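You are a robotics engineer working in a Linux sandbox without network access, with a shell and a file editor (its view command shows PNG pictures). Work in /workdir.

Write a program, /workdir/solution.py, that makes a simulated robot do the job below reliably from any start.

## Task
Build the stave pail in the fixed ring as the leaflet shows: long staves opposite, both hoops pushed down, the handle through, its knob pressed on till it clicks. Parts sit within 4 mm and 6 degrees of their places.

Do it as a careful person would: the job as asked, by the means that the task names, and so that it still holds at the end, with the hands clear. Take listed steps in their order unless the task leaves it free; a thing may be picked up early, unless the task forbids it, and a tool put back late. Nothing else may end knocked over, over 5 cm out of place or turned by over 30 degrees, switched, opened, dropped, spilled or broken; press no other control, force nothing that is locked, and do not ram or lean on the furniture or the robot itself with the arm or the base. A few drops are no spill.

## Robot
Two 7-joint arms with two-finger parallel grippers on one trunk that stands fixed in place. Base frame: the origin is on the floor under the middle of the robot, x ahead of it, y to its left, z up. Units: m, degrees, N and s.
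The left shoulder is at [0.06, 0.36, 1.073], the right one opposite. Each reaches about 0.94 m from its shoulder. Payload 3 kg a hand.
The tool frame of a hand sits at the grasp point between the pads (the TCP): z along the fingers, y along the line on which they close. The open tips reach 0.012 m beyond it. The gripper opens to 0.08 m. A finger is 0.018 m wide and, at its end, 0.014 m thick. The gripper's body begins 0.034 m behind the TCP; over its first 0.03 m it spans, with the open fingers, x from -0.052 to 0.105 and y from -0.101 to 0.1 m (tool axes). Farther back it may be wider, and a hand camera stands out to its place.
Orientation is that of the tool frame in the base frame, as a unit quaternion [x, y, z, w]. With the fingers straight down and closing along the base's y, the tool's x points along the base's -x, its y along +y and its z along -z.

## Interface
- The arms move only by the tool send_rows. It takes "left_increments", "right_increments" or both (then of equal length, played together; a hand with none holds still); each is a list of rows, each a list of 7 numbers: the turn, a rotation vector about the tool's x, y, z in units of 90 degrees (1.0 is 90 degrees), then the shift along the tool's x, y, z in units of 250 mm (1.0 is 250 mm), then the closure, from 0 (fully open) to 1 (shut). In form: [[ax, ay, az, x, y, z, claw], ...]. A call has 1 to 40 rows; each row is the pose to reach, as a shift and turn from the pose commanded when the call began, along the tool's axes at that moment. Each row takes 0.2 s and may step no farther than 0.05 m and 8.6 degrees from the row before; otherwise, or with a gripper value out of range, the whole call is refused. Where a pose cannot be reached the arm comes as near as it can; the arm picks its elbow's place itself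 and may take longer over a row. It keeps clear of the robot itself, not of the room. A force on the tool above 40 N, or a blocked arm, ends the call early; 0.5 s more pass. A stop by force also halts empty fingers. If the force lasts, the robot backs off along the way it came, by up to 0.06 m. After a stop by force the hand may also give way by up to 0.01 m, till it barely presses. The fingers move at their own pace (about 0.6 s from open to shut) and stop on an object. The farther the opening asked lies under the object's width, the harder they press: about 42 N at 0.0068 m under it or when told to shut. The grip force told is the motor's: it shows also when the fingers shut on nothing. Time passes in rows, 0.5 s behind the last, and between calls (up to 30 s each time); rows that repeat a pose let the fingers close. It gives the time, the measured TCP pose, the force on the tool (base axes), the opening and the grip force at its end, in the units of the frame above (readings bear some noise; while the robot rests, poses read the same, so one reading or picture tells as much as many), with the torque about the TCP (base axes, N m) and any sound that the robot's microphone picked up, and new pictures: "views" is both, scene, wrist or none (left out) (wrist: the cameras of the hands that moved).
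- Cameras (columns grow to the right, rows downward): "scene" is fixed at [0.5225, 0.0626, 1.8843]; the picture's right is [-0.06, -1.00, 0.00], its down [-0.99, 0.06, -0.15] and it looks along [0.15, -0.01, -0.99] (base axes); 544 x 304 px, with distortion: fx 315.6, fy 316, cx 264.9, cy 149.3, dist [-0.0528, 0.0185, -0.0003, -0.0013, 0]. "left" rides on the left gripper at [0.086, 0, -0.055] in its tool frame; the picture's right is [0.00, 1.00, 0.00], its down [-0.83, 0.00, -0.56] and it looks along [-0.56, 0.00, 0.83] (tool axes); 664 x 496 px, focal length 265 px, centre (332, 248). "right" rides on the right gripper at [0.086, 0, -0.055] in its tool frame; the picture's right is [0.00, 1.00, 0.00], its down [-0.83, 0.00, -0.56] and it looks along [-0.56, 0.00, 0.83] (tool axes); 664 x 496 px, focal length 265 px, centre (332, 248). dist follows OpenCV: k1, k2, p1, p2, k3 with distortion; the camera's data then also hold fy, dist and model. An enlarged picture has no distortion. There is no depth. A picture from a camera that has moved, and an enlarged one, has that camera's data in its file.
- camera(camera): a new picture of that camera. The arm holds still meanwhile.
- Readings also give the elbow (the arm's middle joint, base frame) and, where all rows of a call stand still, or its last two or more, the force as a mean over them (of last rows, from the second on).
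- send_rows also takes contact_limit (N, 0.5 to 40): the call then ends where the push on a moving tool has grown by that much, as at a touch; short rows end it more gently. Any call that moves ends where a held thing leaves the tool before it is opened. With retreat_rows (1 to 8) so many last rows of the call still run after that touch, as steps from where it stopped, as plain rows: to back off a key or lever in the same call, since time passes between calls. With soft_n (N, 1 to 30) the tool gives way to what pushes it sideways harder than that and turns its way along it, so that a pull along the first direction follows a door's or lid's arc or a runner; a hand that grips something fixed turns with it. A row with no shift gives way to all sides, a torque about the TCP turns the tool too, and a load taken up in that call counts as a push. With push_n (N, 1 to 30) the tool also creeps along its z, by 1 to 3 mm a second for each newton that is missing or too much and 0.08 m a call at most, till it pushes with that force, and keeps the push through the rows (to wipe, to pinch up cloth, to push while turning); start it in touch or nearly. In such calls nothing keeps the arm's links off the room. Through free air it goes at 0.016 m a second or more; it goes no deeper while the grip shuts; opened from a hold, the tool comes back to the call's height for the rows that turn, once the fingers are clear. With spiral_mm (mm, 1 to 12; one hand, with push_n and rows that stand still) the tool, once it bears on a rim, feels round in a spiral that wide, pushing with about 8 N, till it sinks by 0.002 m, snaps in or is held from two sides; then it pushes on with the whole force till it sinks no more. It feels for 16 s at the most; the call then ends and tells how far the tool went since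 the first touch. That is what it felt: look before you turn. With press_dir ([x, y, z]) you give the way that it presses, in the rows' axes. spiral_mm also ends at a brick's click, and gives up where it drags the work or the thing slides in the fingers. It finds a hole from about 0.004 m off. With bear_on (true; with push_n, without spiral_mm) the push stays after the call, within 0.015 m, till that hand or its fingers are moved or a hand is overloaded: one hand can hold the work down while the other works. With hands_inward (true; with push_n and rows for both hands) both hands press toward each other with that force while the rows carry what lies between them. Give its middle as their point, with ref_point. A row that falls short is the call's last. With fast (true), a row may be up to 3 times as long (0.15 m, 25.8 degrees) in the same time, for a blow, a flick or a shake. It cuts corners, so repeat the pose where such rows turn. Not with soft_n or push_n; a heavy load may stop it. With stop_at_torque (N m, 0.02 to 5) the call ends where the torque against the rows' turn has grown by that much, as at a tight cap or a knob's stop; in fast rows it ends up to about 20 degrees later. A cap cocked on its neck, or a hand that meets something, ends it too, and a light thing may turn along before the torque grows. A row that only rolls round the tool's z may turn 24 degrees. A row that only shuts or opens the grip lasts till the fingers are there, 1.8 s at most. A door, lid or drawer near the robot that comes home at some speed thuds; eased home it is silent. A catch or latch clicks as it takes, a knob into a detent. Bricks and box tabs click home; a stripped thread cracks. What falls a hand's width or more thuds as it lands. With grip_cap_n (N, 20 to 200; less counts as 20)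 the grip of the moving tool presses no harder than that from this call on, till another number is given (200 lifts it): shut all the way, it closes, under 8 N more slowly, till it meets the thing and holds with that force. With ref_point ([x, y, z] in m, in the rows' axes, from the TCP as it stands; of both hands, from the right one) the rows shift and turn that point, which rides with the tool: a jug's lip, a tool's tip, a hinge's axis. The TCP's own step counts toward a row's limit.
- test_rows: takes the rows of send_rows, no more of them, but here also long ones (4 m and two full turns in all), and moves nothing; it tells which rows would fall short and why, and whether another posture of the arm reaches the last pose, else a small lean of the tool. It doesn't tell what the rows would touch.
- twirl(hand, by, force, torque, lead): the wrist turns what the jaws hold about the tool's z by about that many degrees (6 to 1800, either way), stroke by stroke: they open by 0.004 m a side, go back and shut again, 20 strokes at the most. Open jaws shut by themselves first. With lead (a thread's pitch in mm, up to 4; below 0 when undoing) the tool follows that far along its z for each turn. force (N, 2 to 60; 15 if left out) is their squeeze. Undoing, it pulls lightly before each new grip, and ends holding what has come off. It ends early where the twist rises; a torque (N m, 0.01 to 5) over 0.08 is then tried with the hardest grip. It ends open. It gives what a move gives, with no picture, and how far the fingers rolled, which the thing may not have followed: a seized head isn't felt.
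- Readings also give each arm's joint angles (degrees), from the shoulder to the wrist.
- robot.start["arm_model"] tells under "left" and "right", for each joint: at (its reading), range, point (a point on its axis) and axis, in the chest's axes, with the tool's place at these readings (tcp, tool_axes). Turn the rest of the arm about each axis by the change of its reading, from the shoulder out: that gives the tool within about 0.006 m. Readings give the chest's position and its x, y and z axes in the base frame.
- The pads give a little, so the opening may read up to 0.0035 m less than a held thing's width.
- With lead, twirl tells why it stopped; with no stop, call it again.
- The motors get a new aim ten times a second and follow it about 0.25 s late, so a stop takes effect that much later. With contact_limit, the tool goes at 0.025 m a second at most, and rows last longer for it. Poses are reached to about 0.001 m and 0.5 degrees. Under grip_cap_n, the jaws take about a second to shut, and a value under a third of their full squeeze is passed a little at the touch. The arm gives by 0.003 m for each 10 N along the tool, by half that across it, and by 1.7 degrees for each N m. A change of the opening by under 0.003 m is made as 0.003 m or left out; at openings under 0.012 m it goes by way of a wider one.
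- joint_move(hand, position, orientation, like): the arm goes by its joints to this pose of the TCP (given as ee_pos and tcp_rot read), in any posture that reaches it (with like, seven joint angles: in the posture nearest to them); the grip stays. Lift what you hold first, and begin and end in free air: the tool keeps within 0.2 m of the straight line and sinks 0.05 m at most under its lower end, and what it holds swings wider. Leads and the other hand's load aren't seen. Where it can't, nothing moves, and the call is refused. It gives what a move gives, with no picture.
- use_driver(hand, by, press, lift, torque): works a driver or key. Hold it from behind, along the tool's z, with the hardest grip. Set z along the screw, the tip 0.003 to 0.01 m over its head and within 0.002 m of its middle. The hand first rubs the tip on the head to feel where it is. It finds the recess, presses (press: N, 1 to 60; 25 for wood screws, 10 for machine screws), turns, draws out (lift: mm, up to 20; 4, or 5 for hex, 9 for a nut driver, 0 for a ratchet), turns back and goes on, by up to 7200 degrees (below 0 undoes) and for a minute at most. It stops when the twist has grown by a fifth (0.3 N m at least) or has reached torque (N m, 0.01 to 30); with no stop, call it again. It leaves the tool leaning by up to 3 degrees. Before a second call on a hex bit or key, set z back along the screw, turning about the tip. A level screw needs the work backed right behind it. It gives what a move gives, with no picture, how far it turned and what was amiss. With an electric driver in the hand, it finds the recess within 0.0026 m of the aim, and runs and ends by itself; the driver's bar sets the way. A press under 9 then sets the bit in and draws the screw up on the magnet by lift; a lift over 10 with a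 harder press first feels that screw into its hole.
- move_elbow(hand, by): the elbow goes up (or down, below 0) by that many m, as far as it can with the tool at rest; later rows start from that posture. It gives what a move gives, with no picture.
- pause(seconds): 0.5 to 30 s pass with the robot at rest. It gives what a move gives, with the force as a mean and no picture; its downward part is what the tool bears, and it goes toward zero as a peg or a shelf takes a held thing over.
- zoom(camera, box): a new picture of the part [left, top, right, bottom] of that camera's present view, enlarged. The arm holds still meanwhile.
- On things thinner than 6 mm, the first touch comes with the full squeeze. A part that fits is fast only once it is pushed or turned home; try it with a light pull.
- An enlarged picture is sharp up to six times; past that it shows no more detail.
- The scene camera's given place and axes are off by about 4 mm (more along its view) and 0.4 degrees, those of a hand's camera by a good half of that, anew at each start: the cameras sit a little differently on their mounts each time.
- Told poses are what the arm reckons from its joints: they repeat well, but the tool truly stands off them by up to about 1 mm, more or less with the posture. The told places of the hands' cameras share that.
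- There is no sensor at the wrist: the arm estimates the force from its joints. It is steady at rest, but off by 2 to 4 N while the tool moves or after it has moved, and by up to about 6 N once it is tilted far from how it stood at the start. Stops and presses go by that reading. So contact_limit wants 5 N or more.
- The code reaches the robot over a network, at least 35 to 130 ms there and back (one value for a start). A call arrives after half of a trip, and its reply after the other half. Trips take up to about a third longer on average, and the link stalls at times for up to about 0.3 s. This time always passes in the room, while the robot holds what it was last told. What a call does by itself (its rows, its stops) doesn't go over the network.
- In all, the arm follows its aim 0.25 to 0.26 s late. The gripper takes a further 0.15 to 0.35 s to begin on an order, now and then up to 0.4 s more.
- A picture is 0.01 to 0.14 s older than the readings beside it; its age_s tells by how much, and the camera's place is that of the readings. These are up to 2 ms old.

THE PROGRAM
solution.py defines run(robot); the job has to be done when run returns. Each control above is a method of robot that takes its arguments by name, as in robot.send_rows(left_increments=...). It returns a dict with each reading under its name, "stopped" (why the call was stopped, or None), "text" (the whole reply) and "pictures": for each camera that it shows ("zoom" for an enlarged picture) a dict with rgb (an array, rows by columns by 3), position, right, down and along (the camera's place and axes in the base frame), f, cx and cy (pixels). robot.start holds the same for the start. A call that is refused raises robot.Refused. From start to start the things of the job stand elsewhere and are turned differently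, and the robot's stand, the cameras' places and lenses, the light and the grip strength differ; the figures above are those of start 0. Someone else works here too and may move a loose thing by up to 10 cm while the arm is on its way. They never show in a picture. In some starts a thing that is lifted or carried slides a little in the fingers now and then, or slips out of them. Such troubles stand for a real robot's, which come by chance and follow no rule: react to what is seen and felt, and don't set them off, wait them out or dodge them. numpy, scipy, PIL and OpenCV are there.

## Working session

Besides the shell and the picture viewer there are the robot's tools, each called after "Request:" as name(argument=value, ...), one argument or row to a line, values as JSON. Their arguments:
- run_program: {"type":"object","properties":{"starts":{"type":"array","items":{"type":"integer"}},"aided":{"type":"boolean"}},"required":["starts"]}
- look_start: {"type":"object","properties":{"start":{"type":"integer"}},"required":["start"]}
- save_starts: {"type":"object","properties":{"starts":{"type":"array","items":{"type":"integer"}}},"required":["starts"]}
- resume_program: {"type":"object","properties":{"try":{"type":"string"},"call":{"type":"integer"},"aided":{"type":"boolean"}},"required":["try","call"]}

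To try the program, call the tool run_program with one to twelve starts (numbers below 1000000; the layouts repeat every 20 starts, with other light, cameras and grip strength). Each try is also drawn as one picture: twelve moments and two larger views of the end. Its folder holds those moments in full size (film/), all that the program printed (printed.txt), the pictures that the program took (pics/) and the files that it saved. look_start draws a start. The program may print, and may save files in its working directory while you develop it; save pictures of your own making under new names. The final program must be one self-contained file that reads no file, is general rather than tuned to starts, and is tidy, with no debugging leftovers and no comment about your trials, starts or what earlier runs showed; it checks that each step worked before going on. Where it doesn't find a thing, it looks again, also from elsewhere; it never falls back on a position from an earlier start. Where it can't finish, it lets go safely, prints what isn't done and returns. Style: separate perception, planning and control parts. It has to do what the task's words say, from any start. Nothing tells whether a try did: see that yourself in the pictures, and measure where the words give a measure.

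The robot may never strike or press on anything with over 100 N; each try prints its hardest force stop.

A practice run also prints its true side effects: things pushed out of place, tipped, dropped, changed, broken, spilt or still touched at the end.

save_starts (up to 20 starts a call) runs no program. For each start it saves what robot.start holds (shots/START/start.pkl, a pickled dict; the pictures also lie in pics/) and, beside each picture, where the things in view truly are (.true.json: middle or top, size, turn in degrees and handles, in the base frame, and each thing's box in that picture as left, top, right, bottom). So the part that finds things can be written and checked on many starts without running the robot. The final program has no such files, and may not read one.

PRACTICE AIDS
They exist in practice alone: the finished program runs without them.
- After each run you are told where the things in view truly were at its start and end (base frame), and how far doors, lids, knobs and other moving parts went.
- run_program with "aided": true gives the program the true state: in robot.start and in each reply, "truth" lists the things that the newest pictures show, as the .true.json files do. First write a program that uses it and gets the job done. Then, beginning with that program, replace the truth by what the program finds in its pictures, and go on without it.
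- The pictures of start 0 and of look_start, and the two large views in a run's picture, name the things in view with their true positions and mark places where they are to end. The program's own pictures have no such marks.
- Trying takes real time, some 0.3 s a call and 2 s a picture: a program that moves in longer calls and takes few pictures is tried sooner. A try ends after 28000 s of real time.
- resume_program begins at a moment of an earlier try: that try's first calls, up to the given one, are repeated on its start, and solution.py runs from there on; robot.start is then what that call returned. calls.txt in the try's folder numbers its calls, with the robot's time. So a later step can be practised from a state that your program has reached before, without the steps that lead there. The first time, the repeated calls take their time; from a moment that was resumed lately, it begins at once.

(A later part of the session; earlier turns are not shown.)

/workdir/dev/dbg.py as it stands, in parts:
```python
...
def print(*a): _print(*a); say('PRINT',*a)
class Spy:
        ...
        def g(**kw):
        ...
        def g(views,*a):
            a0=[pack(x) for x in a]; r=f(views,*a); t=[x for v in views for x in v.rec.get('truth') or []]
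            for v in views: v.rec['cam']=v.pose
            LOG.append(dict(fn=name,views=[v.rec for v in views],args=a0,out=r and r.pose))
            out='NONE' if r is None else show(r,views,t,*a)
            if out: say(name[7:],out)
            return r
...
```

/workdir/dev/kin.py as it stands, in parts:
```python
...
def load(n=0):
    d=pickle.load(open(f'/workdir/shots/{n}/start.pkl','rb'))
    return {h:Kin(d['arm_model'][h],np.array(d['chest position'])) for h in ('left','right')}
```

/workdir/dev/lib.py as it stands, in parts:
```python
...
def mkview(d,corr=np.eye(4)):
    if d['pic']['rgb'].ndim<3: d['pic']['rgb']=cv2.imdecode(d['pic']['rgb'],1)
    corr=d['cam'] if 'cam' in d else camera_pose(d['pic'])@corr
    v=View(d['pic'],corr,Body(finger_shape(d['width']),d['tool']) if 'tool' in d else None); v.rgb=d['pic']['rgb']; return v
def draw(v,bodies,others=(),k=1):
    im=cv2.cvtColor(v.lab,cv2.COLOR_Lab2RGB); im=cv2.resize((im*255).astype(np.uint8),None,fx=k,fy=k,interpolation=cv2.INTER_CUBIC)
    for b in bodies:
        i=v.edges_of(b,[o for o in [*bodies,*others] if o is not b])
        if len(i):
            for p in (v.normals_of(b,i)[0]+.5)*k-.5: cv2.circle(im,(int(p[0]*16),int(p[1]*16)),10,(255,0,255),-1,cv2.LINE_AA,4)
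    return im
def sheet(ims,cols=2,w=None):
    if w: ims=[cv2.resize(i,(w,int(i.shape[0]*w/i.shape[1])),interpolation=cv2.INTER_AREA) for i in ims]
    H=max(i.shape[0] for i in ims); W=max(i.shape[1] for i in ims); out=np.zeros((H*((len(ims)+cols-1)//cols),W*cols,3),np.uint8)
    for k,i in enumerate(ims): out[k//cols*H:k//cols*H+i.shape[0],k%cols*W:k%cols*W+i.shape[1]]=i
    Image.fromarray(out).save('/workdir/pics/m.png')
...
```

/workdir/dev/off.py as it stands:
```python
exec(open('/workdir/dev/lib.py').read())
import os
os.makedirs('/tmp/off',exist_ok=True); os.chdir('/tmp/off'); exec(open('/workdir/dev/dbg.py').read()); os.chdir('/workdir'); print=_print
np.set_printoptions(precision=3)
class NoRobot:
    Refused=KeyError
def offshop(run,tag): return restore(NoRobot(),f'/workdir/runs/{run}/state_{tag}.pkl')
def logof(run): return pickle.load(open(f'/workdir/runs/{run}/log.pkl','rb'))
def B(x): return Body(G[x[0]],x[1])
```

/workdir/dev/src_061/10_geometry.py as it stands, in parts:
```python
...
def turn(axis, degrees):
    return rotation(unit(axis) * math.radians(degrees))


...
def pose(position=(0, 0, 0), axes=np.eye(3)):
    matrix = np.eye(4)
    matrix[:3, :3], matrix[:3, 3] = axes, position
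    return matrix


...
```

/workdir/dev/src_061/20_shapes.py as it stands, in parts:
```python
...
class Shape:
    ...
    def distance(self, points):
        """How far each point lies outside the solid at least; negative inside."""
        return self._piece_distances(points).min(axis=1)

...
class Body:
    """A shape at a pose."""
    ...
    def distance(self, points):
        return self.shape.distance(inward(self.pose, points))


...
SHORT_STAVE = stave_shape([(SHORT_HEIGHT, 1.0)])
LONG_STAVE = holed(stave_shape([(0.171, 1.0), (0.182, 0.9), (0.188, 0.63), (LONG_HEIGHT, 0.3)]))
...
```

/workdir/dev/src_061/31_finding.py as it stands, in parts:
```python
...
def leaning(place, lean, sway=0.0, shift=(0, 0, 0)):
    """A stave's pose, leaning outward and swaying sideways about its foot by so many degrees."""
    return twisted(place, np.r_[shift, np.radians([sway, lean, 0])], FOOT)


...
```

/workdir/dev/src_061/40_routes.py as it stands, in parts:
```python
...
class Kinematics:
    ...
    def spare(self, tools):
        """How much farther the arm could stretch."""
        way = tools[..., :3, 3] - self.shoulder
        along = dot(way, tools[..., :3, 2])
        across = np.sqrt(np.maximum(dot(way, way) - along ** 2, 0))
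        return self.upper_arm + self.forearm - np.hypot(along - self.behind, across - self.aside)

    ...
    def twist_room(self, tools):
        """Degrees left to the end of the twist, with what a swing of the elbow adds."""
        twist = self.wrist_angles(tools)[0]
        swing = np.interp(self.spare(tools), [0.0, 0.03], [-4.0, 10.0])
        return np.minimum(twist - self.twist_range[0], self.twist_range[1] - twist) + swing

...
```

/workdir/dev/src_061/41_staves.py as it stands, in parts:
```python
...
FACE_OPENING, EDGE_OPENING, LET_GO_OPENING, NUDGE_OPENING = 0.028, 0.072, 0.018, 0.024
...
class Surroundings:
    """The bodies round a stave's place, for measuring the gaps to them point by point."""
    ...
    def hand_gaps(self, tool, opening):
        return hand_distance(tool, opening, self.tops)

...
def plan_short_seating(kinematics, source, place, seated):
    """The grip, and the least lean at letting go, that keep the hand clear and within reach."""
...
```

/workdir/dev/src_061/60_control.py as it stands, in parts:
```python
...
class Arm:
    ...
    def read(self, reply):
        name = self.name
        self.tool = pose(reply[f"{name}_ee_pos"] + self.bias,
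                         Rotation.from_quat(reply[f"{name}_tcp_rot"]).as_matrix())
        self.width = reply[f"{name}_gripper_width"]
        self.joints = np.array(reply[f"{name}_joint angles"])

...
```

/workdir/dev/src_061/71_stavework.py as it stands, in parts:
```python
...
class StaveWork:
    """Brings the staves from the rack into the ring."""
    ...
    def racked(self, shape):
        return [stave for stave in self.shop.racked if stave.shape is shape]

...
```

```bash
cd /workdir; sed -n 1,45p runs/061_start55/dbg.txt | cut -c1-180
```

```text
[0] ######## step 0 finding the parts
[4] footprints RING_DISC [(810, 100, 775), (778, 106, 835), (746, 116, 865)]
[4] footprints RACK [(752, -173, 755)]
[87] footprints RACK [(748, -177, 755)]
[87] rack [ 748.  -178.   755.7] 648,-263:0.86 648,-180:0.85 716,-180:0.84 716,-263:0.84 716,-97:0.85 648,-97:0.80 784,-180:0.74 784,-97:0.72 853,-263:0.82 854,-98:0.73
[87] survey [810.1 100.  755.2] [-1.6  0.4  1. ]
[87]    => 
[87] STATE 0
[87] ######## step 1 standing the staves in the ring
[87] === seat -90
[94] racked lean -0.0 sway 0.0 foot [-0.2 -0.5  0.1] sup 0.88 vs truth [-0.5  0.4  0.2] tilt 0/0.0
[98] held LON shift [ 0.1 -0.5 13.5] turn [-5.7  0.5 -6.2] sup 0.78 vs truth [  7.2 -11.5   5.3] tilt 2/8.5
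[104] held LON shift [-8.   0.9 -7.6] turn [ 0.8  2.4 -1.7] sup 0.73 vs truth [11.6  2.   3.2] tilt 9/3.5
[106] held LON shift [ -8.4  -0.9 -13.4] turn [ -0.7 -13.8   1. ] sup 0.65 vs truth [ 10.  -32.7  10.7] tilt 9/13.0
[110]     STOP stopped in row 7 (right hand): the force on the tool changed by as muc [-2.7, -0.8, -0.5] [-2.5, -1.8, 1.1]
[110] PRINT The stave stands 14 mm high; trying again
[112] held LON shift [0.8 0.1 0.4] turn [ 1.5 -1.6 -1.8] sup 0.58 vs truth [ 12.1 -35.7   3.1] tilt 17/1.9
[116]     STOP stopped in row 10 (right hand): the force on the tool changed by as mu [-0.5, -0.8, -0.1] [-2.1, -1.2, 3.1]
[116] PRINT The stave stands 13 mm high; trying again
[118] held LON shift [-0.2 -0.  -0.4] turn [-0.1 -0.5  0. ] sup 0.57 vs truth [ 10.9 -37.2   2.6] tilt 19/0.4
[122]     STOP stopped in row 10 (right hand): the force on the tool changed by as mu [-1.1, 0.6, 0.9] [-0.7, -1.6, 2.1]
[122] PRINT The stave stands 13 mm high; trying again
[124] held LON shift [ 0.9  2.2 -0.8] turn [-5.9 -0.1 -3.2] sup 0.63 vs truth [ 20.9 -38.3   3.2] tilt 19/5.7
[128]     STOP stopped in row 11 (right hand): the force on the tool changed by as mu [-1.2, 0.9, 0.4] [-2.5, -1.0, 1.8]
[128] PRINT The stave stands 11 mm high; trying again
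[130] held LON shift [-0.1  0.  -0.5] turn [ 0.6 -0.2 -0.7] sup 0.50 vs truth [ 23.9 -38.2   1.5] tilt 23/3.0
[134]     STOP stopped in row 11 (right hand): the force on the tool changed by as mu [-0.7, -0.3, -1.0] [-2.2, -1.5, 2.0]
[134] PRINT The stave stands 10 mm high; trying again
[136] PRINT Seating a stave: its tongue does not find the groove
[143] held LON shift [-0.1 -0.  -0.1] turn [ 0.1 -0.4 -0.1] sup 0.69 vs truth [-40.7 -25.    0.8] tilt 25/0.3
[145] held LON shift [ 4.   1.  -6.1] turn [-0.5 -2.3  0.5] sup 0.82 vs truth [-47.5 -27.9   7.6] tilt 25/2.7
[149]     STOP stopped in row 6 (right hand): the arm was blocked; the commanded pose [-1.0, 0.1, 1.0] [-1.6, -3.4, 1.1]
[149] PRINT The stave stands 21 mm high; trying again
[151] held LON shift [ 8.  -2.  -4.1] turn [-0.2 -0.4  0.2] sup 0.94 vs truth [-48.8 -28.3  14.8] tilt 27/0.6
[155]     STOP stopped in row 6 (right hand): the arm was blocked (forearm on somethi [-1.4, -1.2, 0.4] [-1.6, -1.3, 1.8]
[155] PRINT The stave stands 38 mm high; trying again
[157] held LON shift [-3.   2.   8.2] turn [5.6 3.9 6.2] sup 0.81 vs truth [-37.3 -18.9   7.4] tilt 26/8.9
[161] PRINT The stave stands 10 mm high; trying again
[163] held LON shift [ 0.  -0.   0.2] turn [-0.  -0.5  0. ] sup 0.61 vs truth [-37.1 -17.7  12. ] tilt 18/0.9
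[167] PRINT The stave stands 7 mm high; trying again
[169] held LON shift [ 3.  -2.1 -4.4] turn [-0.4 -1.6  0.2] sup 0.82 vs truth [-41.1 -16.   17.8] tilt 18/2.3
[173]     STOP stopped in row 7 (right hand): the arm was blocked; the commanded pose [-1.0, -1.3, 0.8] [-1.7, -1.8, 2.2]
[173] PRINT The stave stands 22 mm high; trying again
[175] PRINT GAVE UP 1 its tongue does not find the groove
[175] Traceback (most recent call last):
```

```bash
cd /workdir; for s in 48 53 54 59 41; do echo "--- $s"; grep -B4 -A3 "mm high" runs/061_start$s/dbg.txt | cut -c1-150; done
```

```text
--- 48
[443] held SHO shift [-0.7 -0.9  0.3] turn [-0.7 -0.  -0.3] sup 0.75 vs truth [-0.5  0.2 -1. ] tilt 1/0.8
[448] held SHO shift [ 1.  -0.   0.4] turn [0.  0.2 0.1] sup 0.80 vs truth [-0.2  0.  -0.4] tilt 8/7.9
[450] held SHO shift [-0.1  0.2 -0. ] turn [ 0.2 -0.2 -0. ] sup 0.87 vs truth [-0.7  0.1 -1.2] tilt 8/7.8
[454]     STOP stopped in row 7 (right hand): the force on the tool changed by as muc [1.6, -0.5, 0.1] [0.3, 0.3, 1.7]
[454] PRINT The stave stands 22 mm high; trying again
[456] held SHO shift [-0.  -0.6 -0. ] turn [-0.4  0.3 -0.2] sup 0.87 vs truth [-0.8  0.1 -1.4] tilt 8/8.1
[468]    -> l-89 r72 z0 t0 | s18 r74 z0 t0 | s-18 r73 z0 t0 | l91 r72 z0 t0 | s54 r74 z0 t0 | s-126 r73 z0 t0 | s-54 r74 z0 t0
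[468] === seat 126
--- 53
[450] held SHO shift [-0.7  1.4 -0.4] turn [ 0.6 -0.1  0.5] sup 0.75 vs truth [-0.5  0.1 -0.1] tilt 1/0.6
[455] held SHO shift [-1.1  0.3  0.2] turn [-0.   0.  -0.4] sup 0.84 vs truth [-0.2  0.1  0.2] tilt 7/7.1
[457] held SHO shift [-0.4  0.4  0.3] turn [ 0.   0.2 -0.1] sup 0.87 vs truth [-0.2 -0.4 -0.3] tilt 7/6.7
[461]     STOP stopped in row 7 (right hand): the force on the tool changed by as muc [0.4, -0.7, 3.5] [0.1, -0.4, 1.2]
[461] PRINT The stave stands 22 mm high; trying again
[463] held SHO shift [ 0.5 -0.4  0.3] turn [-1.  -0.   0.1] sup 0.86 vs truth [-0.2  0.2 -0.5] tilt 5/5.4
[467]     STOP stopped in row 10 (right hand): the force on the tool changed by as mu [0.8, 1.0, 2.7] [1.5, 0.3, 2.4]
[467] PRINT The stave stands 10 mm high; trying again
[469] held SHO shift [-0.1 -0.1 -0.4] turn [ 0.4 -0.2  0. ] sup 0.84 vs truth [-0.6 -0.4 -0.5] tilt 6/5.9
[481] seated -90 lean -0.0 sway 0.6 foot [ 0.1 -4.4 -0.2] sup 0.77 vs truth [-5.9  0.  -0.2] tilt 0/0.6
[481] seated -18 lean -0.3 sway 0.5 foot [-0.3  0.1  0.9] sup 0.52 vs truth [-0.5  0.3  1.3] tilt 0/0.6
--- 54
[99] held LON shift [-0.7 -1.   1.6] turn [ 0.6 -0.2  0.8] sup 0.73 vs truth [ 0.6  0.4 -0.8] tilt 0/0.2
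[104] held LON shift [ 0.8  1.1 -0.4] turn [-0.   0.   0.2] sup 0.84 vs truth [ 0.4  1.1 -0.7] tilt 0/0.1
[106] held LON shift [0.1 0.4 0.8] turn [ 0. -0.  0.] sup 0.78 vs truth [ 0.3  1.3 -0.6] tilt 0/0.1
[110]     STOP stopped in row 9 (right hand): the force on the tool changed by as muc [-0.2, -0.5, 1.0] [-2.1, 1.4, 2.7]
[110] PRINT The stave stands 12 mm high; trying again
[112] held LON shift [-0.1 -0.  -0.4] turn [ 0.   0.  -0.2] sup 0.78 vs truth [-0.6  1.7 -1. ] tilt 1/0.1
[116]     STOP stopped in row 10 (right hand): the force on the tool changed by as mu [-0.6, -0.3, 0.7] [0.0, 1.4, 2.4]
[116] PRINT The stave stands 13 mm high; trying again
[118] held LON shift [-0.4 -0.  -0.6] turn [0.2 0.1 0.2] sup 0.74 vs truth [-0.1  1.6 -1.3] tilt 0/0.2
[149]    -> l-90 r71 z0 t0
[149] === seat 90
--- 59
[500] held SHO shift [-0.2  0.7  0.8] turn [ 0.4 -0.2 -0.3] sup 0.84 vs truth [-0.4  0.  -1. ] tilt 0/0.4
[507] held SHO shift [-0.5 -0.4 -0.4] turn [ 0.1  0.  -0.4] sup 0.88 vs truth [-0.4  0.2 -0.3] tilt 8/7.7
[509] held SHO shift [-0.   0.1  0.2] turn [ 0.2  0.1 -0. ] sup 0.91 vs truth [-0.6 -0.4  0.4] tilt 11/11.3
[513]     STOP stopped in row 6 (left hand): the force on the tool changed by as much [-1.1, -0.6, 1.1] [-2.9, 0.5, -0.4]
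[513] PRINT The stave stands 22 mm high; trying again
[515] held SHO shift [ 0.3  0.4 -0.2] turn [-0.1  0.2 -0.2] sup 0.90 vs truth [-0.7 -0.5 -0.3] tilt 11/10.6
[519]     STOP stopped in row 11 (left hand): the force on the tool changed by as muc [-1.6, 1.5, 2.6] [-1.1, 1.1, 0.4]
[519] PRINT The stave stands 9 mm high; trying again
[521] held SHO shift [-0.  -0.5  0.2] turn [ 0.2  0.1 -0.1] sup 0.90 vs truth [0.2 0.3 0.2] tilt 11/11.0
[533] seated -18 lean -0.0 sway -0.0 foot [-0.7  0.6  0.9] sup 0.46 vs truth [-0.5  0.   0.4] tilt 0/0.0
[533]    -> l-89 r71 z0 t0 | s18 r74 z0 t0 | s-17 r73 z0 t0 | s-127 r72 z0 t0 | l91 r72 z0 t0 | s55 r75 z0 t0 | s-53 r74 z0 t0
--- 41
[499] held SHO shift [-0.3 -0.2 -0. ] turn [-0.2 -0.   0. ] sup 0.79 vs truth [-0.4  0.1 -0.2] tilt 0/0.2
[502] held SHO shift [ 0.3 -0.4 -0.2] turn [ 0.1 -0.1  0.1] sup 0.85 vs truth [-0.3  0.2 -0.1] tilt 5/4.9
[504] held SHO shift [ 0.2 -0.2  0.1] turn [-0.1  0.   0.2] sup 0.89 vs truth [-0.5 -0.1  0.7] tilt 3/2.9
[508]     STOP stopped in row 12 (right hand): the force on the tool changed by as mu [0.6, 0.3, -0.5] [1.2, -0.8, 0.2]
[508] PRINT The stave stands 8 mm high; trying again
[510] held SHO shift [-0.   0.1  0. ] turn [ 0.2 -0.1  0.2] sup 0.88 vs truth [-0.   0.2  0.4] tilt 3/2.5
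[521]    -> l-90 r72 z0 t0 | s17 r73 z0 t0 | s-19 r74 z0 t0 | s-162 r74 z0 t0 | l90 r72 z0 t0 | s53 r74 z0 t0 | s-125 r73 z0 t0 | s126 r73 z0 t0 | s-5
[521] === seat 162
```

```bash
cd /workdir; rm -f pics/m.png; cat > dev/t5.py <<'EOF'
exec(open('/workdir/dev/off.py').read())
np.set_printoptions(precision=1)
ims=[]
for run,n in (('061_start55',3),('061_start54',1)):
  L=logof(run); S=offshop(run,'0')
  es=[e for e in L if e['fn']=='refind_held']
  for e in es[:n]:
    vs=[mkview(d) for d in e['views']]; tool,load,oth=e['args'][0],B(e['args'][1]),[B(x) for x in e['args'][2]]
    b=Body(load.shape,tool@e['out']); print(tool[:3,2],tool[:3,0],e['views'][0]['width'])
    ims+= [draw(vs[0],[Body(load.shape,tool@load.pose)],oth),draw(vs[0],[b],oth)]
sheet(ims,4,w=500)
EOF
python3 dev/t5.py
```

```text
[ 0.7 -0.  -0.7] [0.7 0.  0.7] 0.0421
[-0.1  0.7 -0.7] [0.1 0.7 0.7] 0.0421
[-0.1  0.7 -0.7] [0.1 0.7 0.7] 0.0413
[ 0.6  0.  -0.8] [-0.8 -0.  -0.6] 0.0432
```

View /workdir/pics/m.png

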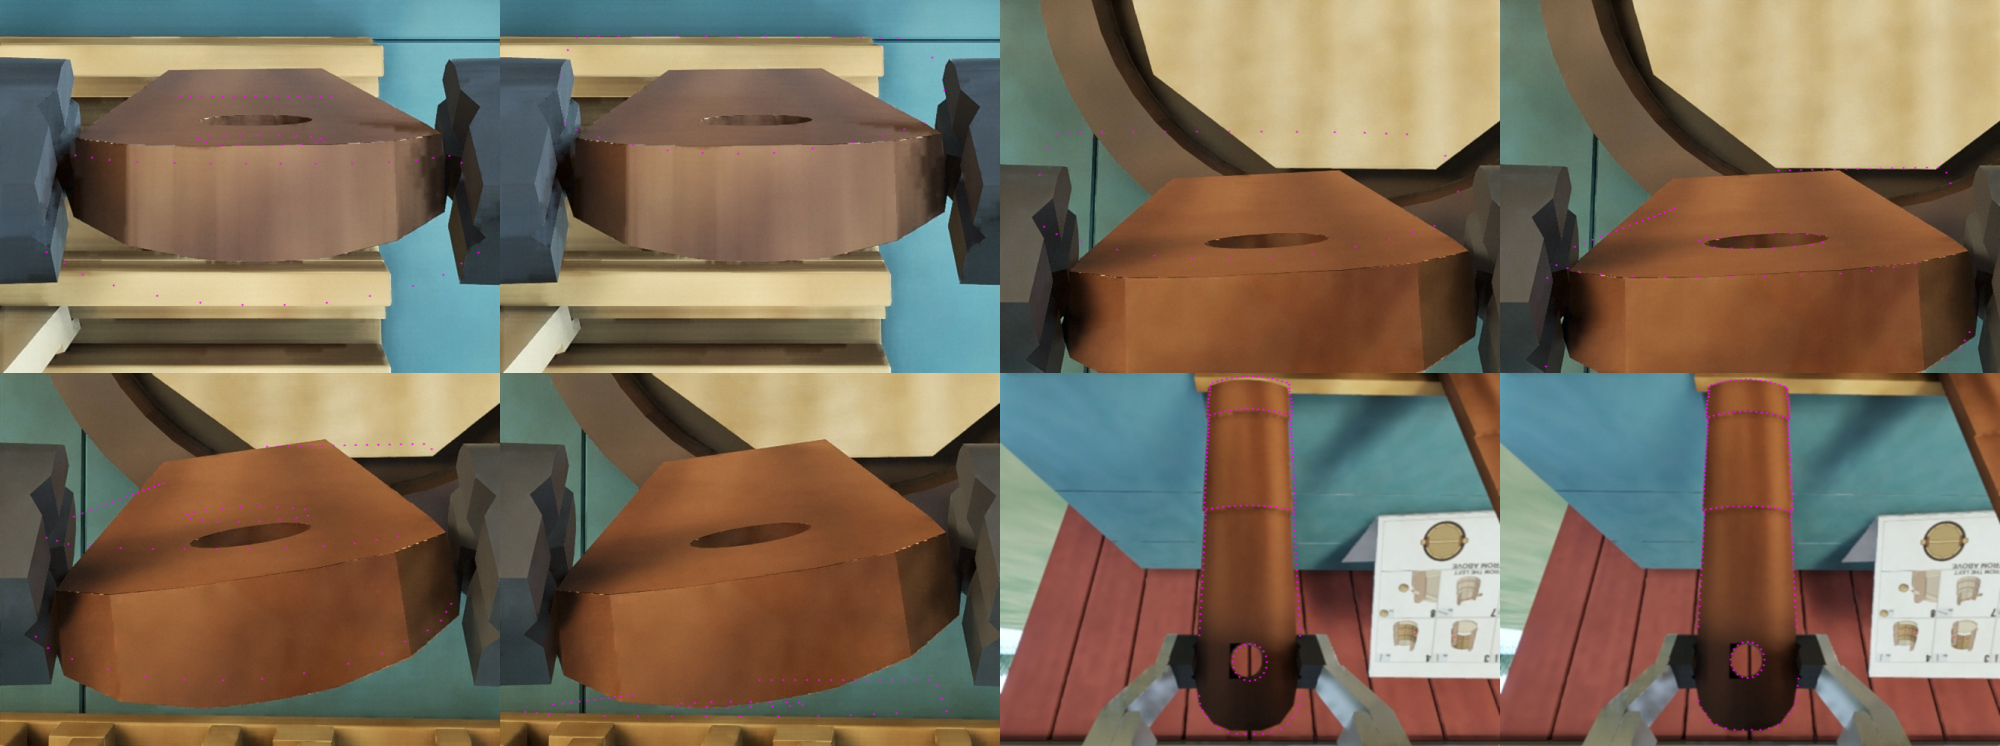

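```bash
cd /workdir; grep -n "=== seat\|->" runs/061_start57/dbg.txt | cut -c1-170; awk '/=== seat -126/{f=1} f' runs/061_start57/dbg.txt | head -32 | cut -c1-170; sed -n 10,30p runs/061_start57/dbg.txt | cut -c1-170
```

```text
10:[92] === seat -90
15:[140]    -> l-90 r72 z0 t0
16:[140] === seat 90
26:[223]    -> l-90 r72 z0 t0 | l89 r71 z0 t0
27:[223] === seat -54
33:[253]    -> l-91 r72 z0 t0 | l89 r72 z0 t0 | s-53 r74 z0 t0
34:[253] === seat -18
55:[343]    -> l-91 r72 z0 t0 | s-16 r72 z0 t0 | l90 r72 z0 t0 | s-55 r72 z0 t0
56:[343] === seat 18
72:[410]    -> l-92 r72 z0 t0 | s17 r73 z0 t0 | s-20 r71 z0 t0 | l91 r72 z0 t0 | s-56 r73 z0 t0
73:[410] === seat 54
96:[480]    -> l-92 r72 z0 t0 | s17 r73 z0 t0 | s-20 r71 z0 t0 | l92 r72 z0 t0 | s55 r73 z0 t0 | s-56 r73 z0 t0
97:[480] === seat -126
212:    def seat2(s,place,choose): say('=== seat',round(azimuth(place[:3,0]))); return seat(s,place,choose)
[480] === seat -126
[489] racked lean -0.2 sway 0.1 foot [ 0.3 -0.5  0.4] sup 0.81 vs truth [-0.1  0.3  0.9] tilt 0/0.2
[493] held SHO shift [-0.5 -1.1 -0.4] turn [-0.5  0.1 -0.1] sup 0.78 vs truth [0.4 0.1 0.2] tilt 0/0.5
[498] held SHO shift [-0.2 -0.   0.5] turn [0.  0.1 0.1] sup 0.77 vs truth [ 0.1 -0.1  0.9] tilt 1/0.5
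[500] held SHO shift [-0.2  0.1 -0.3] turn [ 0.1 -0.  -0.1] sup 0.77 vs truth [0.5 0.9 0.8] tilt 0/0.3
[516] racked lean 0.4 sway 0.1 foot [0.5 0.7 0.1] sup 0.83 vs truth [ 0.1 -0.4  0.6] tilt 0/0.4
[520] held SHO shift [-0.5  2.8  0. ] turn [ 0.5 -0.4 -0.5] sup 0.82 vs truth [-0.5  0.8 -0.1] tilt 0/0.6
[527] held SHO shift [-0.4 -0.5  0.1] turn [-0.2  0.1 -0.1] sup 0.89 vs truth [-0.6  0.1  0. ] tilt 15/15.6
[529] held SHO shift [ 0.   0.4 -0.1] turn [-0.1 -0.   0.1] sup 0.91 vs truth [-1.6 -1.2 -0.1] tilt 23/23.6
[533]     STOP stopped in row 9 (left hand): the force on the tool changed by as much [0.1, -0.5, 1.6] [0.6, 0.5, -0.5]
[533] PRINT The stave stands 15 mm high; trying again
[535] held SHO shift [-0.4 -0.1 -0. ] turn [-0.5  0.2 -0. ] sup 0.92 vs truth [-1.5 -0.5  0.5] tilt 23/23.2
[539]     STOP stopped in row 10 (left hand): the force on the tool changed by as muc [0.9, 1.0, 2.5] [0.1, 0.5, 0.4]
[539] PRINT The stave stands 15 mm high; trying again
[541] held SHO shift [-0.1 -0.  -0.1] turn [-0.   0.2  0.1] sup 0.91 vs truth [-1.7 -0.6  0. ] tilt 23/23.4
[545]     STOP stopped in row 12 (left hand): the force on the tool changed by as muc [-1.2, 2.4, 2.7] [0.0, 1.2, 0.0]
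[545] PRINT The stave stands 14 mm high; trying again
[547] held SHO shift [-0.3  0.2  0. ] turn [ 0.1  0.4 -0. ] sup 0.90 vs truth [-0.9 -1.3 -0.3] tilt 24/23.8
[550] PRINT The stave stands 3 mm high; trying again
[552] held SHO shift [ 0.4 -0.2  0.1] turn [ 1.1 -0.   0. ] sup 0.92 vs truth [-1.4 -0.9  0.3] tilt 23/23.2
[556]     STOP stopped in row 10 (left hand): the force on the tool changed by as muc [-0.2, -0.5, 1.6] [1.3, 0.5, 0.5]
[556] PRINT The stave stands 14 mm high; trying again
[558] PRINT Seating a stave: its tongue does not find the groove
[565] held SHO shift [0.6 0.3 0.2] turn [-0.7  0.1 -0.1] sup 0.80 vs truth [-0.5  0.9  0.1] tilt 1/0.8
[567] held SHO shift [ 0.1 -0.2 -0.4] turn [-0.1  0.   0.1] sup 0.83 vs truth [-0.3  1.2  0.2] tilt 1/0.2
[578] racked lean 0.4 sway -0.0 foot [-0.3  0.   0.2] sup 0.85 vs truth [-0.1  0.4  0.7] tilt 0/0.4
[582] held SHO shift [ 0.4  2.  -0.4] turn [ 0.4 -0.2 -0.2] sup 0.82 vs truth [-0.7  1.   0.3] tilt 0/0.5
[589] held SHO shift [-0.2 -0.8 -1.6] turn [-0.4  0.7  1.2] sup 0.84 vs truth [ 0.4 -0.7  2.1] tilt 19/17.3
[591] held SHO shift [-4.7  0.4  1.7] turn [-0.1  2.5 -0.2] sup 0.92 vs truth [-1.3 -1.2 -0.1] tilt 27/27.4
[595]     STOP stopped in row 10 (left hand): the force on the tool changed by as muc [0.1, -0.9, 3.0] [-0.1, 0.5, 1.4]
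[595] PRINT The stave stands 3 mm high; trying again
[597] held SHO shift [-3.5 -0.   0.4] turn [-0.2  1.6  0. ] sup 0.89 vs truth [-0.7 -1.1 -0. ] tilt 26/26.0
[92] === seat -90
[98] racked lean -0.2 sway -0.1 foot [ 0.1 -3.  -0.3] sup 0.75 vs truth [ 1.   2.1 -0.5] tilt 0/0.2
[102] held LON shift [-0.1 -0.4  0.5] turn [0.3 0.2 0.7] sup 0.81 vs truth [ 1.3  2.3 -1.1] tilt 0/0.2
[107] held LON shift [ 0.8 -1.6 -1.1] turn [ 0.1 -0.2  0. ] sup 0.89 vs truth [-0.2  0.5 -0.2] tilt 1/0.2
[109] held LON shift [-0.  -0.4  0.5] turn [-0.1  0.2  0. ] sup 0.88 vs truth [ 0.   0.8 -0.5] tilt 0/0.4
[140]    -> l-90 r72 z0 t0
[140] === seat 90
[150] racked lean 8.6 sway 0.0 foot [ 0.9  0.  -0.1] sup 0.39 vs truth [-13.1  -0.5  -0.1] tilt 0/8.6
[155] held LON shift [ 0.8 -0.4 -1.6] turn [-0.1  0.2 -0.4] sup 0.86 vs truth [-0.1 -0.8  1.3] tilt 0/0.5
[162] held LON shift [0.4 0.1 0.1] turn [-0.2  0.1 -0. ] sup 0.89 vs truth [-1.6 -1.1  0.8] tilt 0/0.2
[164] held LON shift [-0.2  0.3  0.2] turn [-0.1 -0.1 -0.1] sup 0.89 vs truth [-1.7 -0.5  1.1] tilt 0/0.2
[195] seated -90 lean -2.0 sway 0.0 foot [-0.5  0.5 -0.9] sup 0.80 vs truth [ 0.6  0.6 -1.2] tilt 2/2.0
[200] seated -90 lean -2.2 sway 0.3 foot [-0.2  1.1 -0.4] sup 0.80 vs truth [ 0.7  0.5 -0.8] tilt 2/2.2
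[200] seated 90 lean -0.2 sway -0.4 foot [ 0.4 -2.9  1.8] sup 0.77 vs truth [1.2 1.1 1.8] tilt 0/0.4
[205] seated -90 lean -2.1 sway -0.2 foot [-0.3 -0.7 -0.6] sup 0.71 vs truth [-0.4  0.6 -0.9] tilt 2/2.1
[205] PRINT A stave leans; setting it upright
[223]    -> l-90 r72 z0 t0 | l89 r71 z0 t0
[223] === seat -54
[229] racked lean 0.3 sway -0.1 foot [0.8 0.6 0.2] sup 0.90 vs truth [-1.  -0.5  0.6] tilt 0/0.3
[233] held SHO shift [-0.6 -1.   0.1] turn [-0.2 -0.  -0.3] sup 0.85 vs truth [-0.9 -1.2  0. ] tilt 0/0.2
[238] held SHO shift [0.2 0.5 0.2] turn [ 0.1 -0.   0.4] sup 0.92 vs truth [0.2 0.4 1. ] tilt 10/9.9
```

```bash
cd /workdir; for s in 46 58; do echo "--- $s"; grep -B3 -A12 "left the tool" runs/061_start$s/dbg.txt | cut -c1-170; done; grep -B12 "pushed" runs/061_start44/dbg.txt | cut -c1-170
```

```text
--- 46
[499]    -> l-90 r73 z0 t0 | s16 r74 z0 t0 | s-19 r74 z0 t0 | l90 r72 z0 t0 | s52 r73 z0 t0 | s-126 r73 z0 t0 | s127 r74 z0 t0 | s-55 r73 z0 t0
[499] === seat -162
[505] racked lean 0.0 sway 0.1 foot [-0.   0.5  0.1] sup 0.77 vs truth [-0.9 -0.4  0.7] tilt 0/0.1
[508]     STOP stopped in row 5 (right hand): the held thing left the tool; the comma [0.6, 1.1, 0.0] [0.1, -0.3, -1.2]
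[508] PRINT Taking a stave: it slipped out of the fingers
[514] racked lean 9.7 sway 0.0 foot [-0.3 -2.3  0. ] sup 0.47 vs truth [ -9.8 -81.2   0.7] tilt 0/9.7
[520] racked lean 1.2 sway 0.1 foot [-0.1 -5.8 -0.2] sup 0.53 vs truth [ -1.7 -75.5   0.5] tilt 0/1.2
[522] PRINT Taking a stave: the fingers did not close on it
[529] racked lean 10.1 sway -0.0 foot [-0.4  4.2  0.1] sup 0.44 vs truth [-10.  -79.6   0.7] tilt 0/10.1
[535] racked lean 1.2 sway 0.1 foot [  0.1 -12.3  -0. ] sup 0.59 vs truth [ -1.8 -67.5   0.6] tilt 0/1.2
[537] PRINT Taking a stave: the fingers did not close on it
[544] racked lean 9.8 sway -0.0 foot [-0.1  8.7  0. ] sup 0.48 vs truth [-10.  -75.9   0.7] tilt 0/9.8
[550] racked lean 1.2 sway 0.0 foot [  0.  -13.2  -0. ] sup 0.56 vs truth [ -1.7 -62.9   0.6] tilt 0/1.2
[552] PRINT Taking a stave: the fingers did not close on it
[559] racked lean 10.0 sway -0.0 foot [-0.3 12.4  0. ] sup 0.50 vs truth [-10.  -75.2   0.7] tilt 0/10.0
[565] racked lean 1.2 sway 0.0 foot [  0.1 -13.3  -0. ] sup 0.57 vs truth [ -1.8 -62.    0.6] tilt 0/1.2
--- 58
[149] racked lean 0.2 sway -0.0 foot [ 0.2 -0.1  0.1] sup 0.80 vs truth [-0.1 -0.5  0.2] tilt 0/0.2
[153] held LON shift [ 0.3  0.4 -0.9] turn [-0.3  0.   0.1] sup 0.87 vs truth [-0.3 -0.7  0.2] tilt 0/0.1
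[154]     heard: thud
[154]     STOP stopped in row 14 (left hand): the held thing left the tool; the comma [1.1, 0.8, -0.3] [-0.6, -0.7, -0.8]
[154] PRINT GAVE UP 1 it slipped out of the fingers
[154] Traceback (most recent call last):
  File "solution.py", line 2525, in job
    steps[k][1]()
    ~~~~~~~~~~~^^
  File "solution.py", line 1843, in run
    arm = self.seat(self.shop.pail @ pose(axes=turn(Z, degrees)), choose)
  File "solution.py", line 2517, in seat2
    def seat2(s,place,choose): say('=== seat',round(azimuth(place[:3,0]))); return seat(s,place,choose)
                                                                                   ~~~~^^^^^^^^^^^^^^^^
  File "solution.py", line 1884, in seat
    self.lower(arm, lambda: plan_descent(shop.router(arm), arm.load, place, plan, seated))
[802] held HAN shift [-0.6 -0.5  0.8] turn [-0.1  0.1  0.4] sup 0.82 vs truth [-0.6  0.5  0.2] tilt 90/89.9
[808] reg l [-0.8 -0.1 -0.6] 0.75 0.03
[808] reg r [ 0.3 -0.1 -0.1] 0.86 0.84
[808] held HAN shift [-0.2  0.3 -0.6] turn [-0.2  0.3  0.2] sup 0.78 vs truth [-0.5  0.9 -0.3] tilt 90/90.4
[814] reg l [-0.3  0.3 -0.5] 0.72 0.09
[814] reg r [-0.1  0.3  0.1] 0.77 0.85
[814] held HAN shift [ 0.3 -0.3  0. ] turn [ 0.3 -0.2 -0.5] sup 0.83 vs truth [ 0.5 -0.5 -0.2] tilt 90/89.8
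[820] reg l [ 0.1  0.5 -0.7] 0.74 0.32
[820] reg r [-0.2  0.3  0.1] 0.82 0.85
[820] held HAN shift [-0.2  0.   0.1] turn [ 0.1 -0.1 -0. ] sup 0.75 vs truth [ 0.4 -0.3 -0.4] tilt 90/90.0
[826] reg l [-0.3  1.  -1.6] 0.66 0.44
[826] reg r [-3.1  0.8  1.2] 0.79 0.80
[826] PRINT Putting the handle through: the pail has been pushed
--
[904] held HAN shift [-1.3 -0.1  0.5] turn [-0.1  0.3  0.1] sup 0.82 vs truth [0.2 0.7 0.7] tilt 91/90.2
[909] reg l [-0.9 -0.2  0.4] 0.65 0.00
[909] reg r [ 0.  -0.2 -0.3] 0.76 0.86
[909] held HAN shift [-0.  -0.3  0.1] turn [ 0.1  0.  -0.1] sup 0.78 vs truth [0.3 0.8 0.8] tilt 91/90.0
[915] reg l [-1.4 -0.5  0.5] 0.69 0.00
[915] reg r [ 0.6 -0.9 -0.5] 0.52 0.86
[915] held HAN shift [ 0.1  0.1 -0.4] turn [ 0.  -0.4  0.1] sup 0.73 vs truth [0.9 0.9 0. ] tilt 90/89.6
[921] reg l [-1.4 -0.1  0.3] 0.72 0.00
[921] reg r [ 1.4 -0.8 -0.7] 0.81 0.87
[921] held HAN shift [-0.1  0.1  0.2] turn [ 0.1  0.  -0.1] sup 0.77 vs truth [ 0.8  0.5 -0.5] tilt 90/90.1
[927] reg l [-0.8 -0.2  0.9] 0.69 0.04
[927] reg r [ 2.4 -2.  -1.1] 0.71 0.79
[927] PRINT Putting the handle through: the pail has been pushed
```

```bash
cd /workdir; cat > dev/t6.py <<'EOF'
exec(open('/workdir/dev/off.py').read())
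np.set_printoptions(precision=1)
def desc(arm,plan,place,seated):
    if not np.isfinite(plan.cost): return 'inf'
    st=Body(SHORT_STAVE,leaning(place,plan.lean,plan.sway,plan.rise*Z)); tool=st.pose@plan.grip; g=plan.grip
    return 'c%5.1f lean%5.1f sway%5.1f rise%.0f side%2d slant%4.0f off%4.0f gap%4.1f spare%3.0f tw%4.0f'%(plan.cost,plan.lean,plan.sway,plan.rise*1e3,np.sign(g[0,1]),np.degrees(np.arcsin(g[1,2])),g[1,3]*1e3,seated.hand_gaps(tool,LET_GO_OPENING).min()*1e3,arm.kinematics.spare(tool)*1e3,arm.kinematics.twist_room(tool))
for run in sys.argv[1:]:
    S=offshop(run,'0'); W=StaveWork(S); hand=min(W.racked(SHORT_STAVE), key=lambda s: W.distance(S.left, s)).pose
    print(run,S.left.kinematics.shoulder*1e3,S.right.kinematics.shoulder*1e3,S.left.kinematics.twist_range,S.right.kinematics.twist_range)
    S.seated=[Body(LONG_STAVE,S.pail@pose(axes=turn(Z,d))) for d in (-90,90)]
    src=min(W.racked(SHORT_STAVE), key=lambda s: W.distance(S.right, s)).pose
    for d in W.SHORT_PLACES:
        place=S.pail@pose(axes=turn(Z,d)); seated=Surroundings(S.seated,place)
        print('%4d R'%d,desc(S.right,plan_short_seating(S.right.kinematics,src,place,seated),place,seated),'| L',desc(S.left,plan_short_seating(S.left.kinematics,hand,place,seated),place,seated))
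        S.seated.append(Body(SHORT_STAVE,place))
EOF
python3 dev/t6.py 061_start57 061_start48 061_start59 061_start54
```

```text
061_start57 [  60.   360.2 1072.9] [  60.6 -360.3 1074.7] [-209.  119.] [-119.  209.]
 -54 R c1808.1 lean-12.0 sway  0.1 rise9 side-1 slant  30 off  12 gap-14.1 spare  4 tw 117 | L c 29.8 lean -6.8 sway -1.9 rise9 side-1 slant   9 off   6 gap 1.9 spare  5 tw  59
 -18 R inf | L c  6.0 lean -9.2 sway -2.5 rise3 side 1 slant  -0 off   0 gap 7.0 spare  5 tw 116
  18 R inf | L c  3.6 lean -5.9 sway -2.7 rise5 side 1 slant   1 off   9 gap 6.7 spare  5 tw 154
  54 R inf | L c 20.2 lean -1.0 sway -0.0 rise9 side 1 slant  -5 off  -9 gap 3.4 spare  5 tw 137
 234 R c  0.5 lean  1.7 sway  0.3 rise3 side 1 slant  11 off  -1 gap 9.4 spare  5 tw  99 | L c  0.2 lean  0.0 sway  0.4 rise3 side 1 slant   7 off  -3 gap 6.9 spare 57 tw  23
 126 R c  1.4 lean  1.6 sway -0.7 rise3 side-1 slant -21 off   4 gap 6.7 spare  5 tw  27 | L c  0.2 lean  0.0 sway -0.4 rise3 side-1 slant  -7 off   3 gap 6.9 spare 77 tw  98
 198 R c  0.6 lean  2.5 sway -0.3 rise3 side 1 slant  -9 off   1 gap10.1 spare  5 tw 127 | L c  0.0 lean  0.0 sway  0.0 rise3 side-1 slant   0 off   0 gap 7.8 spare 58 tw 168
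 162 R c  0.5 lean  0.7 sway -0.4 rise3 side 1 slant -13 off   2 gap 9.2 spare  5 tw 160 | L c  0.0 lean  0.0 sway  0.0 rise3 side 1 slant   0 off   0 gap 7.8 spare 70 tw  38
061_start48 [  60.2  359.9 1073.2] [  58.2 -360.3 1073.4] [-209.  119.] [-119.  209.]
 -54 R inf | L c 25.4 lean -6.6 sway -1.8 rise9 side-1 slant   9 off   6 gap 2.0 spare  5 tw  59
 -18 R inf | L c  5.7 lean -8.9 sway -2.4 rise3 side 1 slant   2 off   2 gap 6.9 spare  5 tw 118
  18 R inf | L c  4.2 lean -6.6 sway -2.7 rise6 side 1 slant   3 off   9 gap 6.5 spare  5 tw 155
  54 R inf | L c 38.3 lean -1.1 sway -0.1 rise9 side 1 slant  -4 off  -8 gap 3.2 spare  5 tw 137
 234 R c  0.5 lean  1.8 sway  0.3 rise3 side 1 slant  11 off  -2 gap10.0 spare  5 tw  99 | L c  0.2 lean  0.0 sway  0.4 rise3 side 1 slant   7 off  -3 gap 6.9 spare 58 tw  23
 126 R c  1.4 lean  1.6 sway -0.7 rise3 side-1 slant -21 off   4 gap 6.8 spare  5 tw  27 | L c  0.2 lean  0.0 sway -0.4 rise3 side-1 slant  -7 off   3 gap 6.9 spare 79 tw  98
 198 R c  0.7 lean  2.7 sway -0.3 rise3 side 1 slant  -9 off   1 gap10.0 spare  5 tw 127 | L c  0.0 lean  0.0 sway  0.0 rise3 side-1 slant   0 off   0 gap 7.8 spare 59 tw 168
 162 R c  0.5 lean  0.7 sway -0.4 rise3 side 1 slant -14 off   2 gap 9.1 spare  5 tw 161 | L c  0.0 lean  0.0 sway  0.0 rise3 side-1 slant   0 off   0 gap12.2 spare 71 tw 130
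061_start59 [  60.   360.1 1073.1] [  57.6 -360.1 1073.2] [-209.  119.] [-119.  209.]
 -54 R inf | L c 25.9 lean -6.7 sway -1.9 rise9 side-1 slant   9 off   6 gap 2.0 spare  5 tw  59
 -18 R inf | L c  5.7 lean -9.0 sway -2.4 rise3 side 1 slant   1 off   1 gap 6.9 spare  5 tw 117
  18 R inf | L c  3.8 lean -6.2 sway -2.7 rise5 side 1 slant   2 off   9 gap 6.6 spare  5 tw 154
  54 R inf | L c 29.1 lean -1.1 sway -0.1 rise9 side 1 slant  -4 off  -8 gap 3.3 spare  5 tw 137
 234 R c  0.5 lean  1.8 sway  0.3 rise3 side 1 slant  11 off  -2 gap10.1 spare  5 tw  99 | L c  0.2 lean  0.0 sway  0.4 rise3 side 1 slant   7 off  -3 gap 6.9 spare 58 tw  23
 126 R c  1.4 lean  1.6 sway -0.7 rise3 side-1 slant -21 off   4 gap 6.8 spare  5 tw  27 | L c  0.2 lean  0.0 sway -0.4 rise3 side-1 slant  -7 off   3 gap 6.9 spare 79 tw  98
 198 R c  0.7 lean  2.7 sway -0.3 rise3 side-1 slant  -9 off   1 gap10.0 spare  5 tw  18 | L c  0.0 lean  0.0 sway  0.0 rise3 side-1 slant   0 off   0 gap 7.8 spare 59 tw 168
 162 R c  0.5 lean  0.7 sway -0.4 rise3 side 1 slant -14 off   2 gap 9.0 spare  5 tw 161 | L c  0.0 lean  0.0 sway  0.0 rise3 side-1 slant   0 off   0 gap12.2 spare 71 tw 130
061_start54 [  60.  360. 1073.] [  60.9 -357.4 1073.6] [-209.  119.] [-119.  209.]
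 -54 R c1594.2 lean-12.0 sway -0.4 rise9 side-1 slant  30 off  12 gap-14.1 spare  4 tw 117 | L c 29.3 lean -6.8 sway -1.9 rise9 side-1 slant   9 off   6 gap 1.9 spare  5 tw  59
 -18 R inf | L c  5.9 lean -9.2 sway -2.5 rise3 side 1 slant   0 off   1 gap 7.0 spare  5 tw 117
  18 R inf | L c  3.8 lean -6.1 sway -2.8 rise5 side 1 slant   1 off   9 gap 6.7 spare  5 tw 154
  54 R inf | L c 24.7 lean -1.1 sway -0.0 rise9 side 1 slant  -5 off  -9 gap 3.3 spare  5 tw 137
 234 R c  0.4 lean  1.5 sway  0.3 rise3 side 1 slant  10 off  -1 gap 8.4 spare  5 tw  98 | L c  0.2 lean  0.0 sway  0.4 rise3 side 1 slant   7 off  -3 gap 6.9 spare 57 tw  23
 126 R c  1.3 lean  1.5 sway -0.6 rise3 side-1 slant -21 off   3 gap 6.8 spare  5 tw  26 | L c  0.2 lean  0.0 sway -0.4 rise3 side-1 slant  -7 off   3 gap 6.9 spare 78 tw  98
 198 R c  0.5 lean  2.3 sway -0.2 rise3 side-1 slant  -8 off   1 gap10.2 spare  5 tw  17 | L c  0.0 lean  0.0 sway  0.0 rise3 side-1 slant   0 off   0 gap 7.8 spare 58 tw 168
 162 R c  0.4 lean  0.6 sway -0.4 rise3 side 1 slant -13 off   2 gap 9.6 spare  5 tw 160 | L c  0.0 lean  0.0 sway  0.0 rise3 side-1 slant   0 off   0 gap12.2 spare 70 tw 130
```

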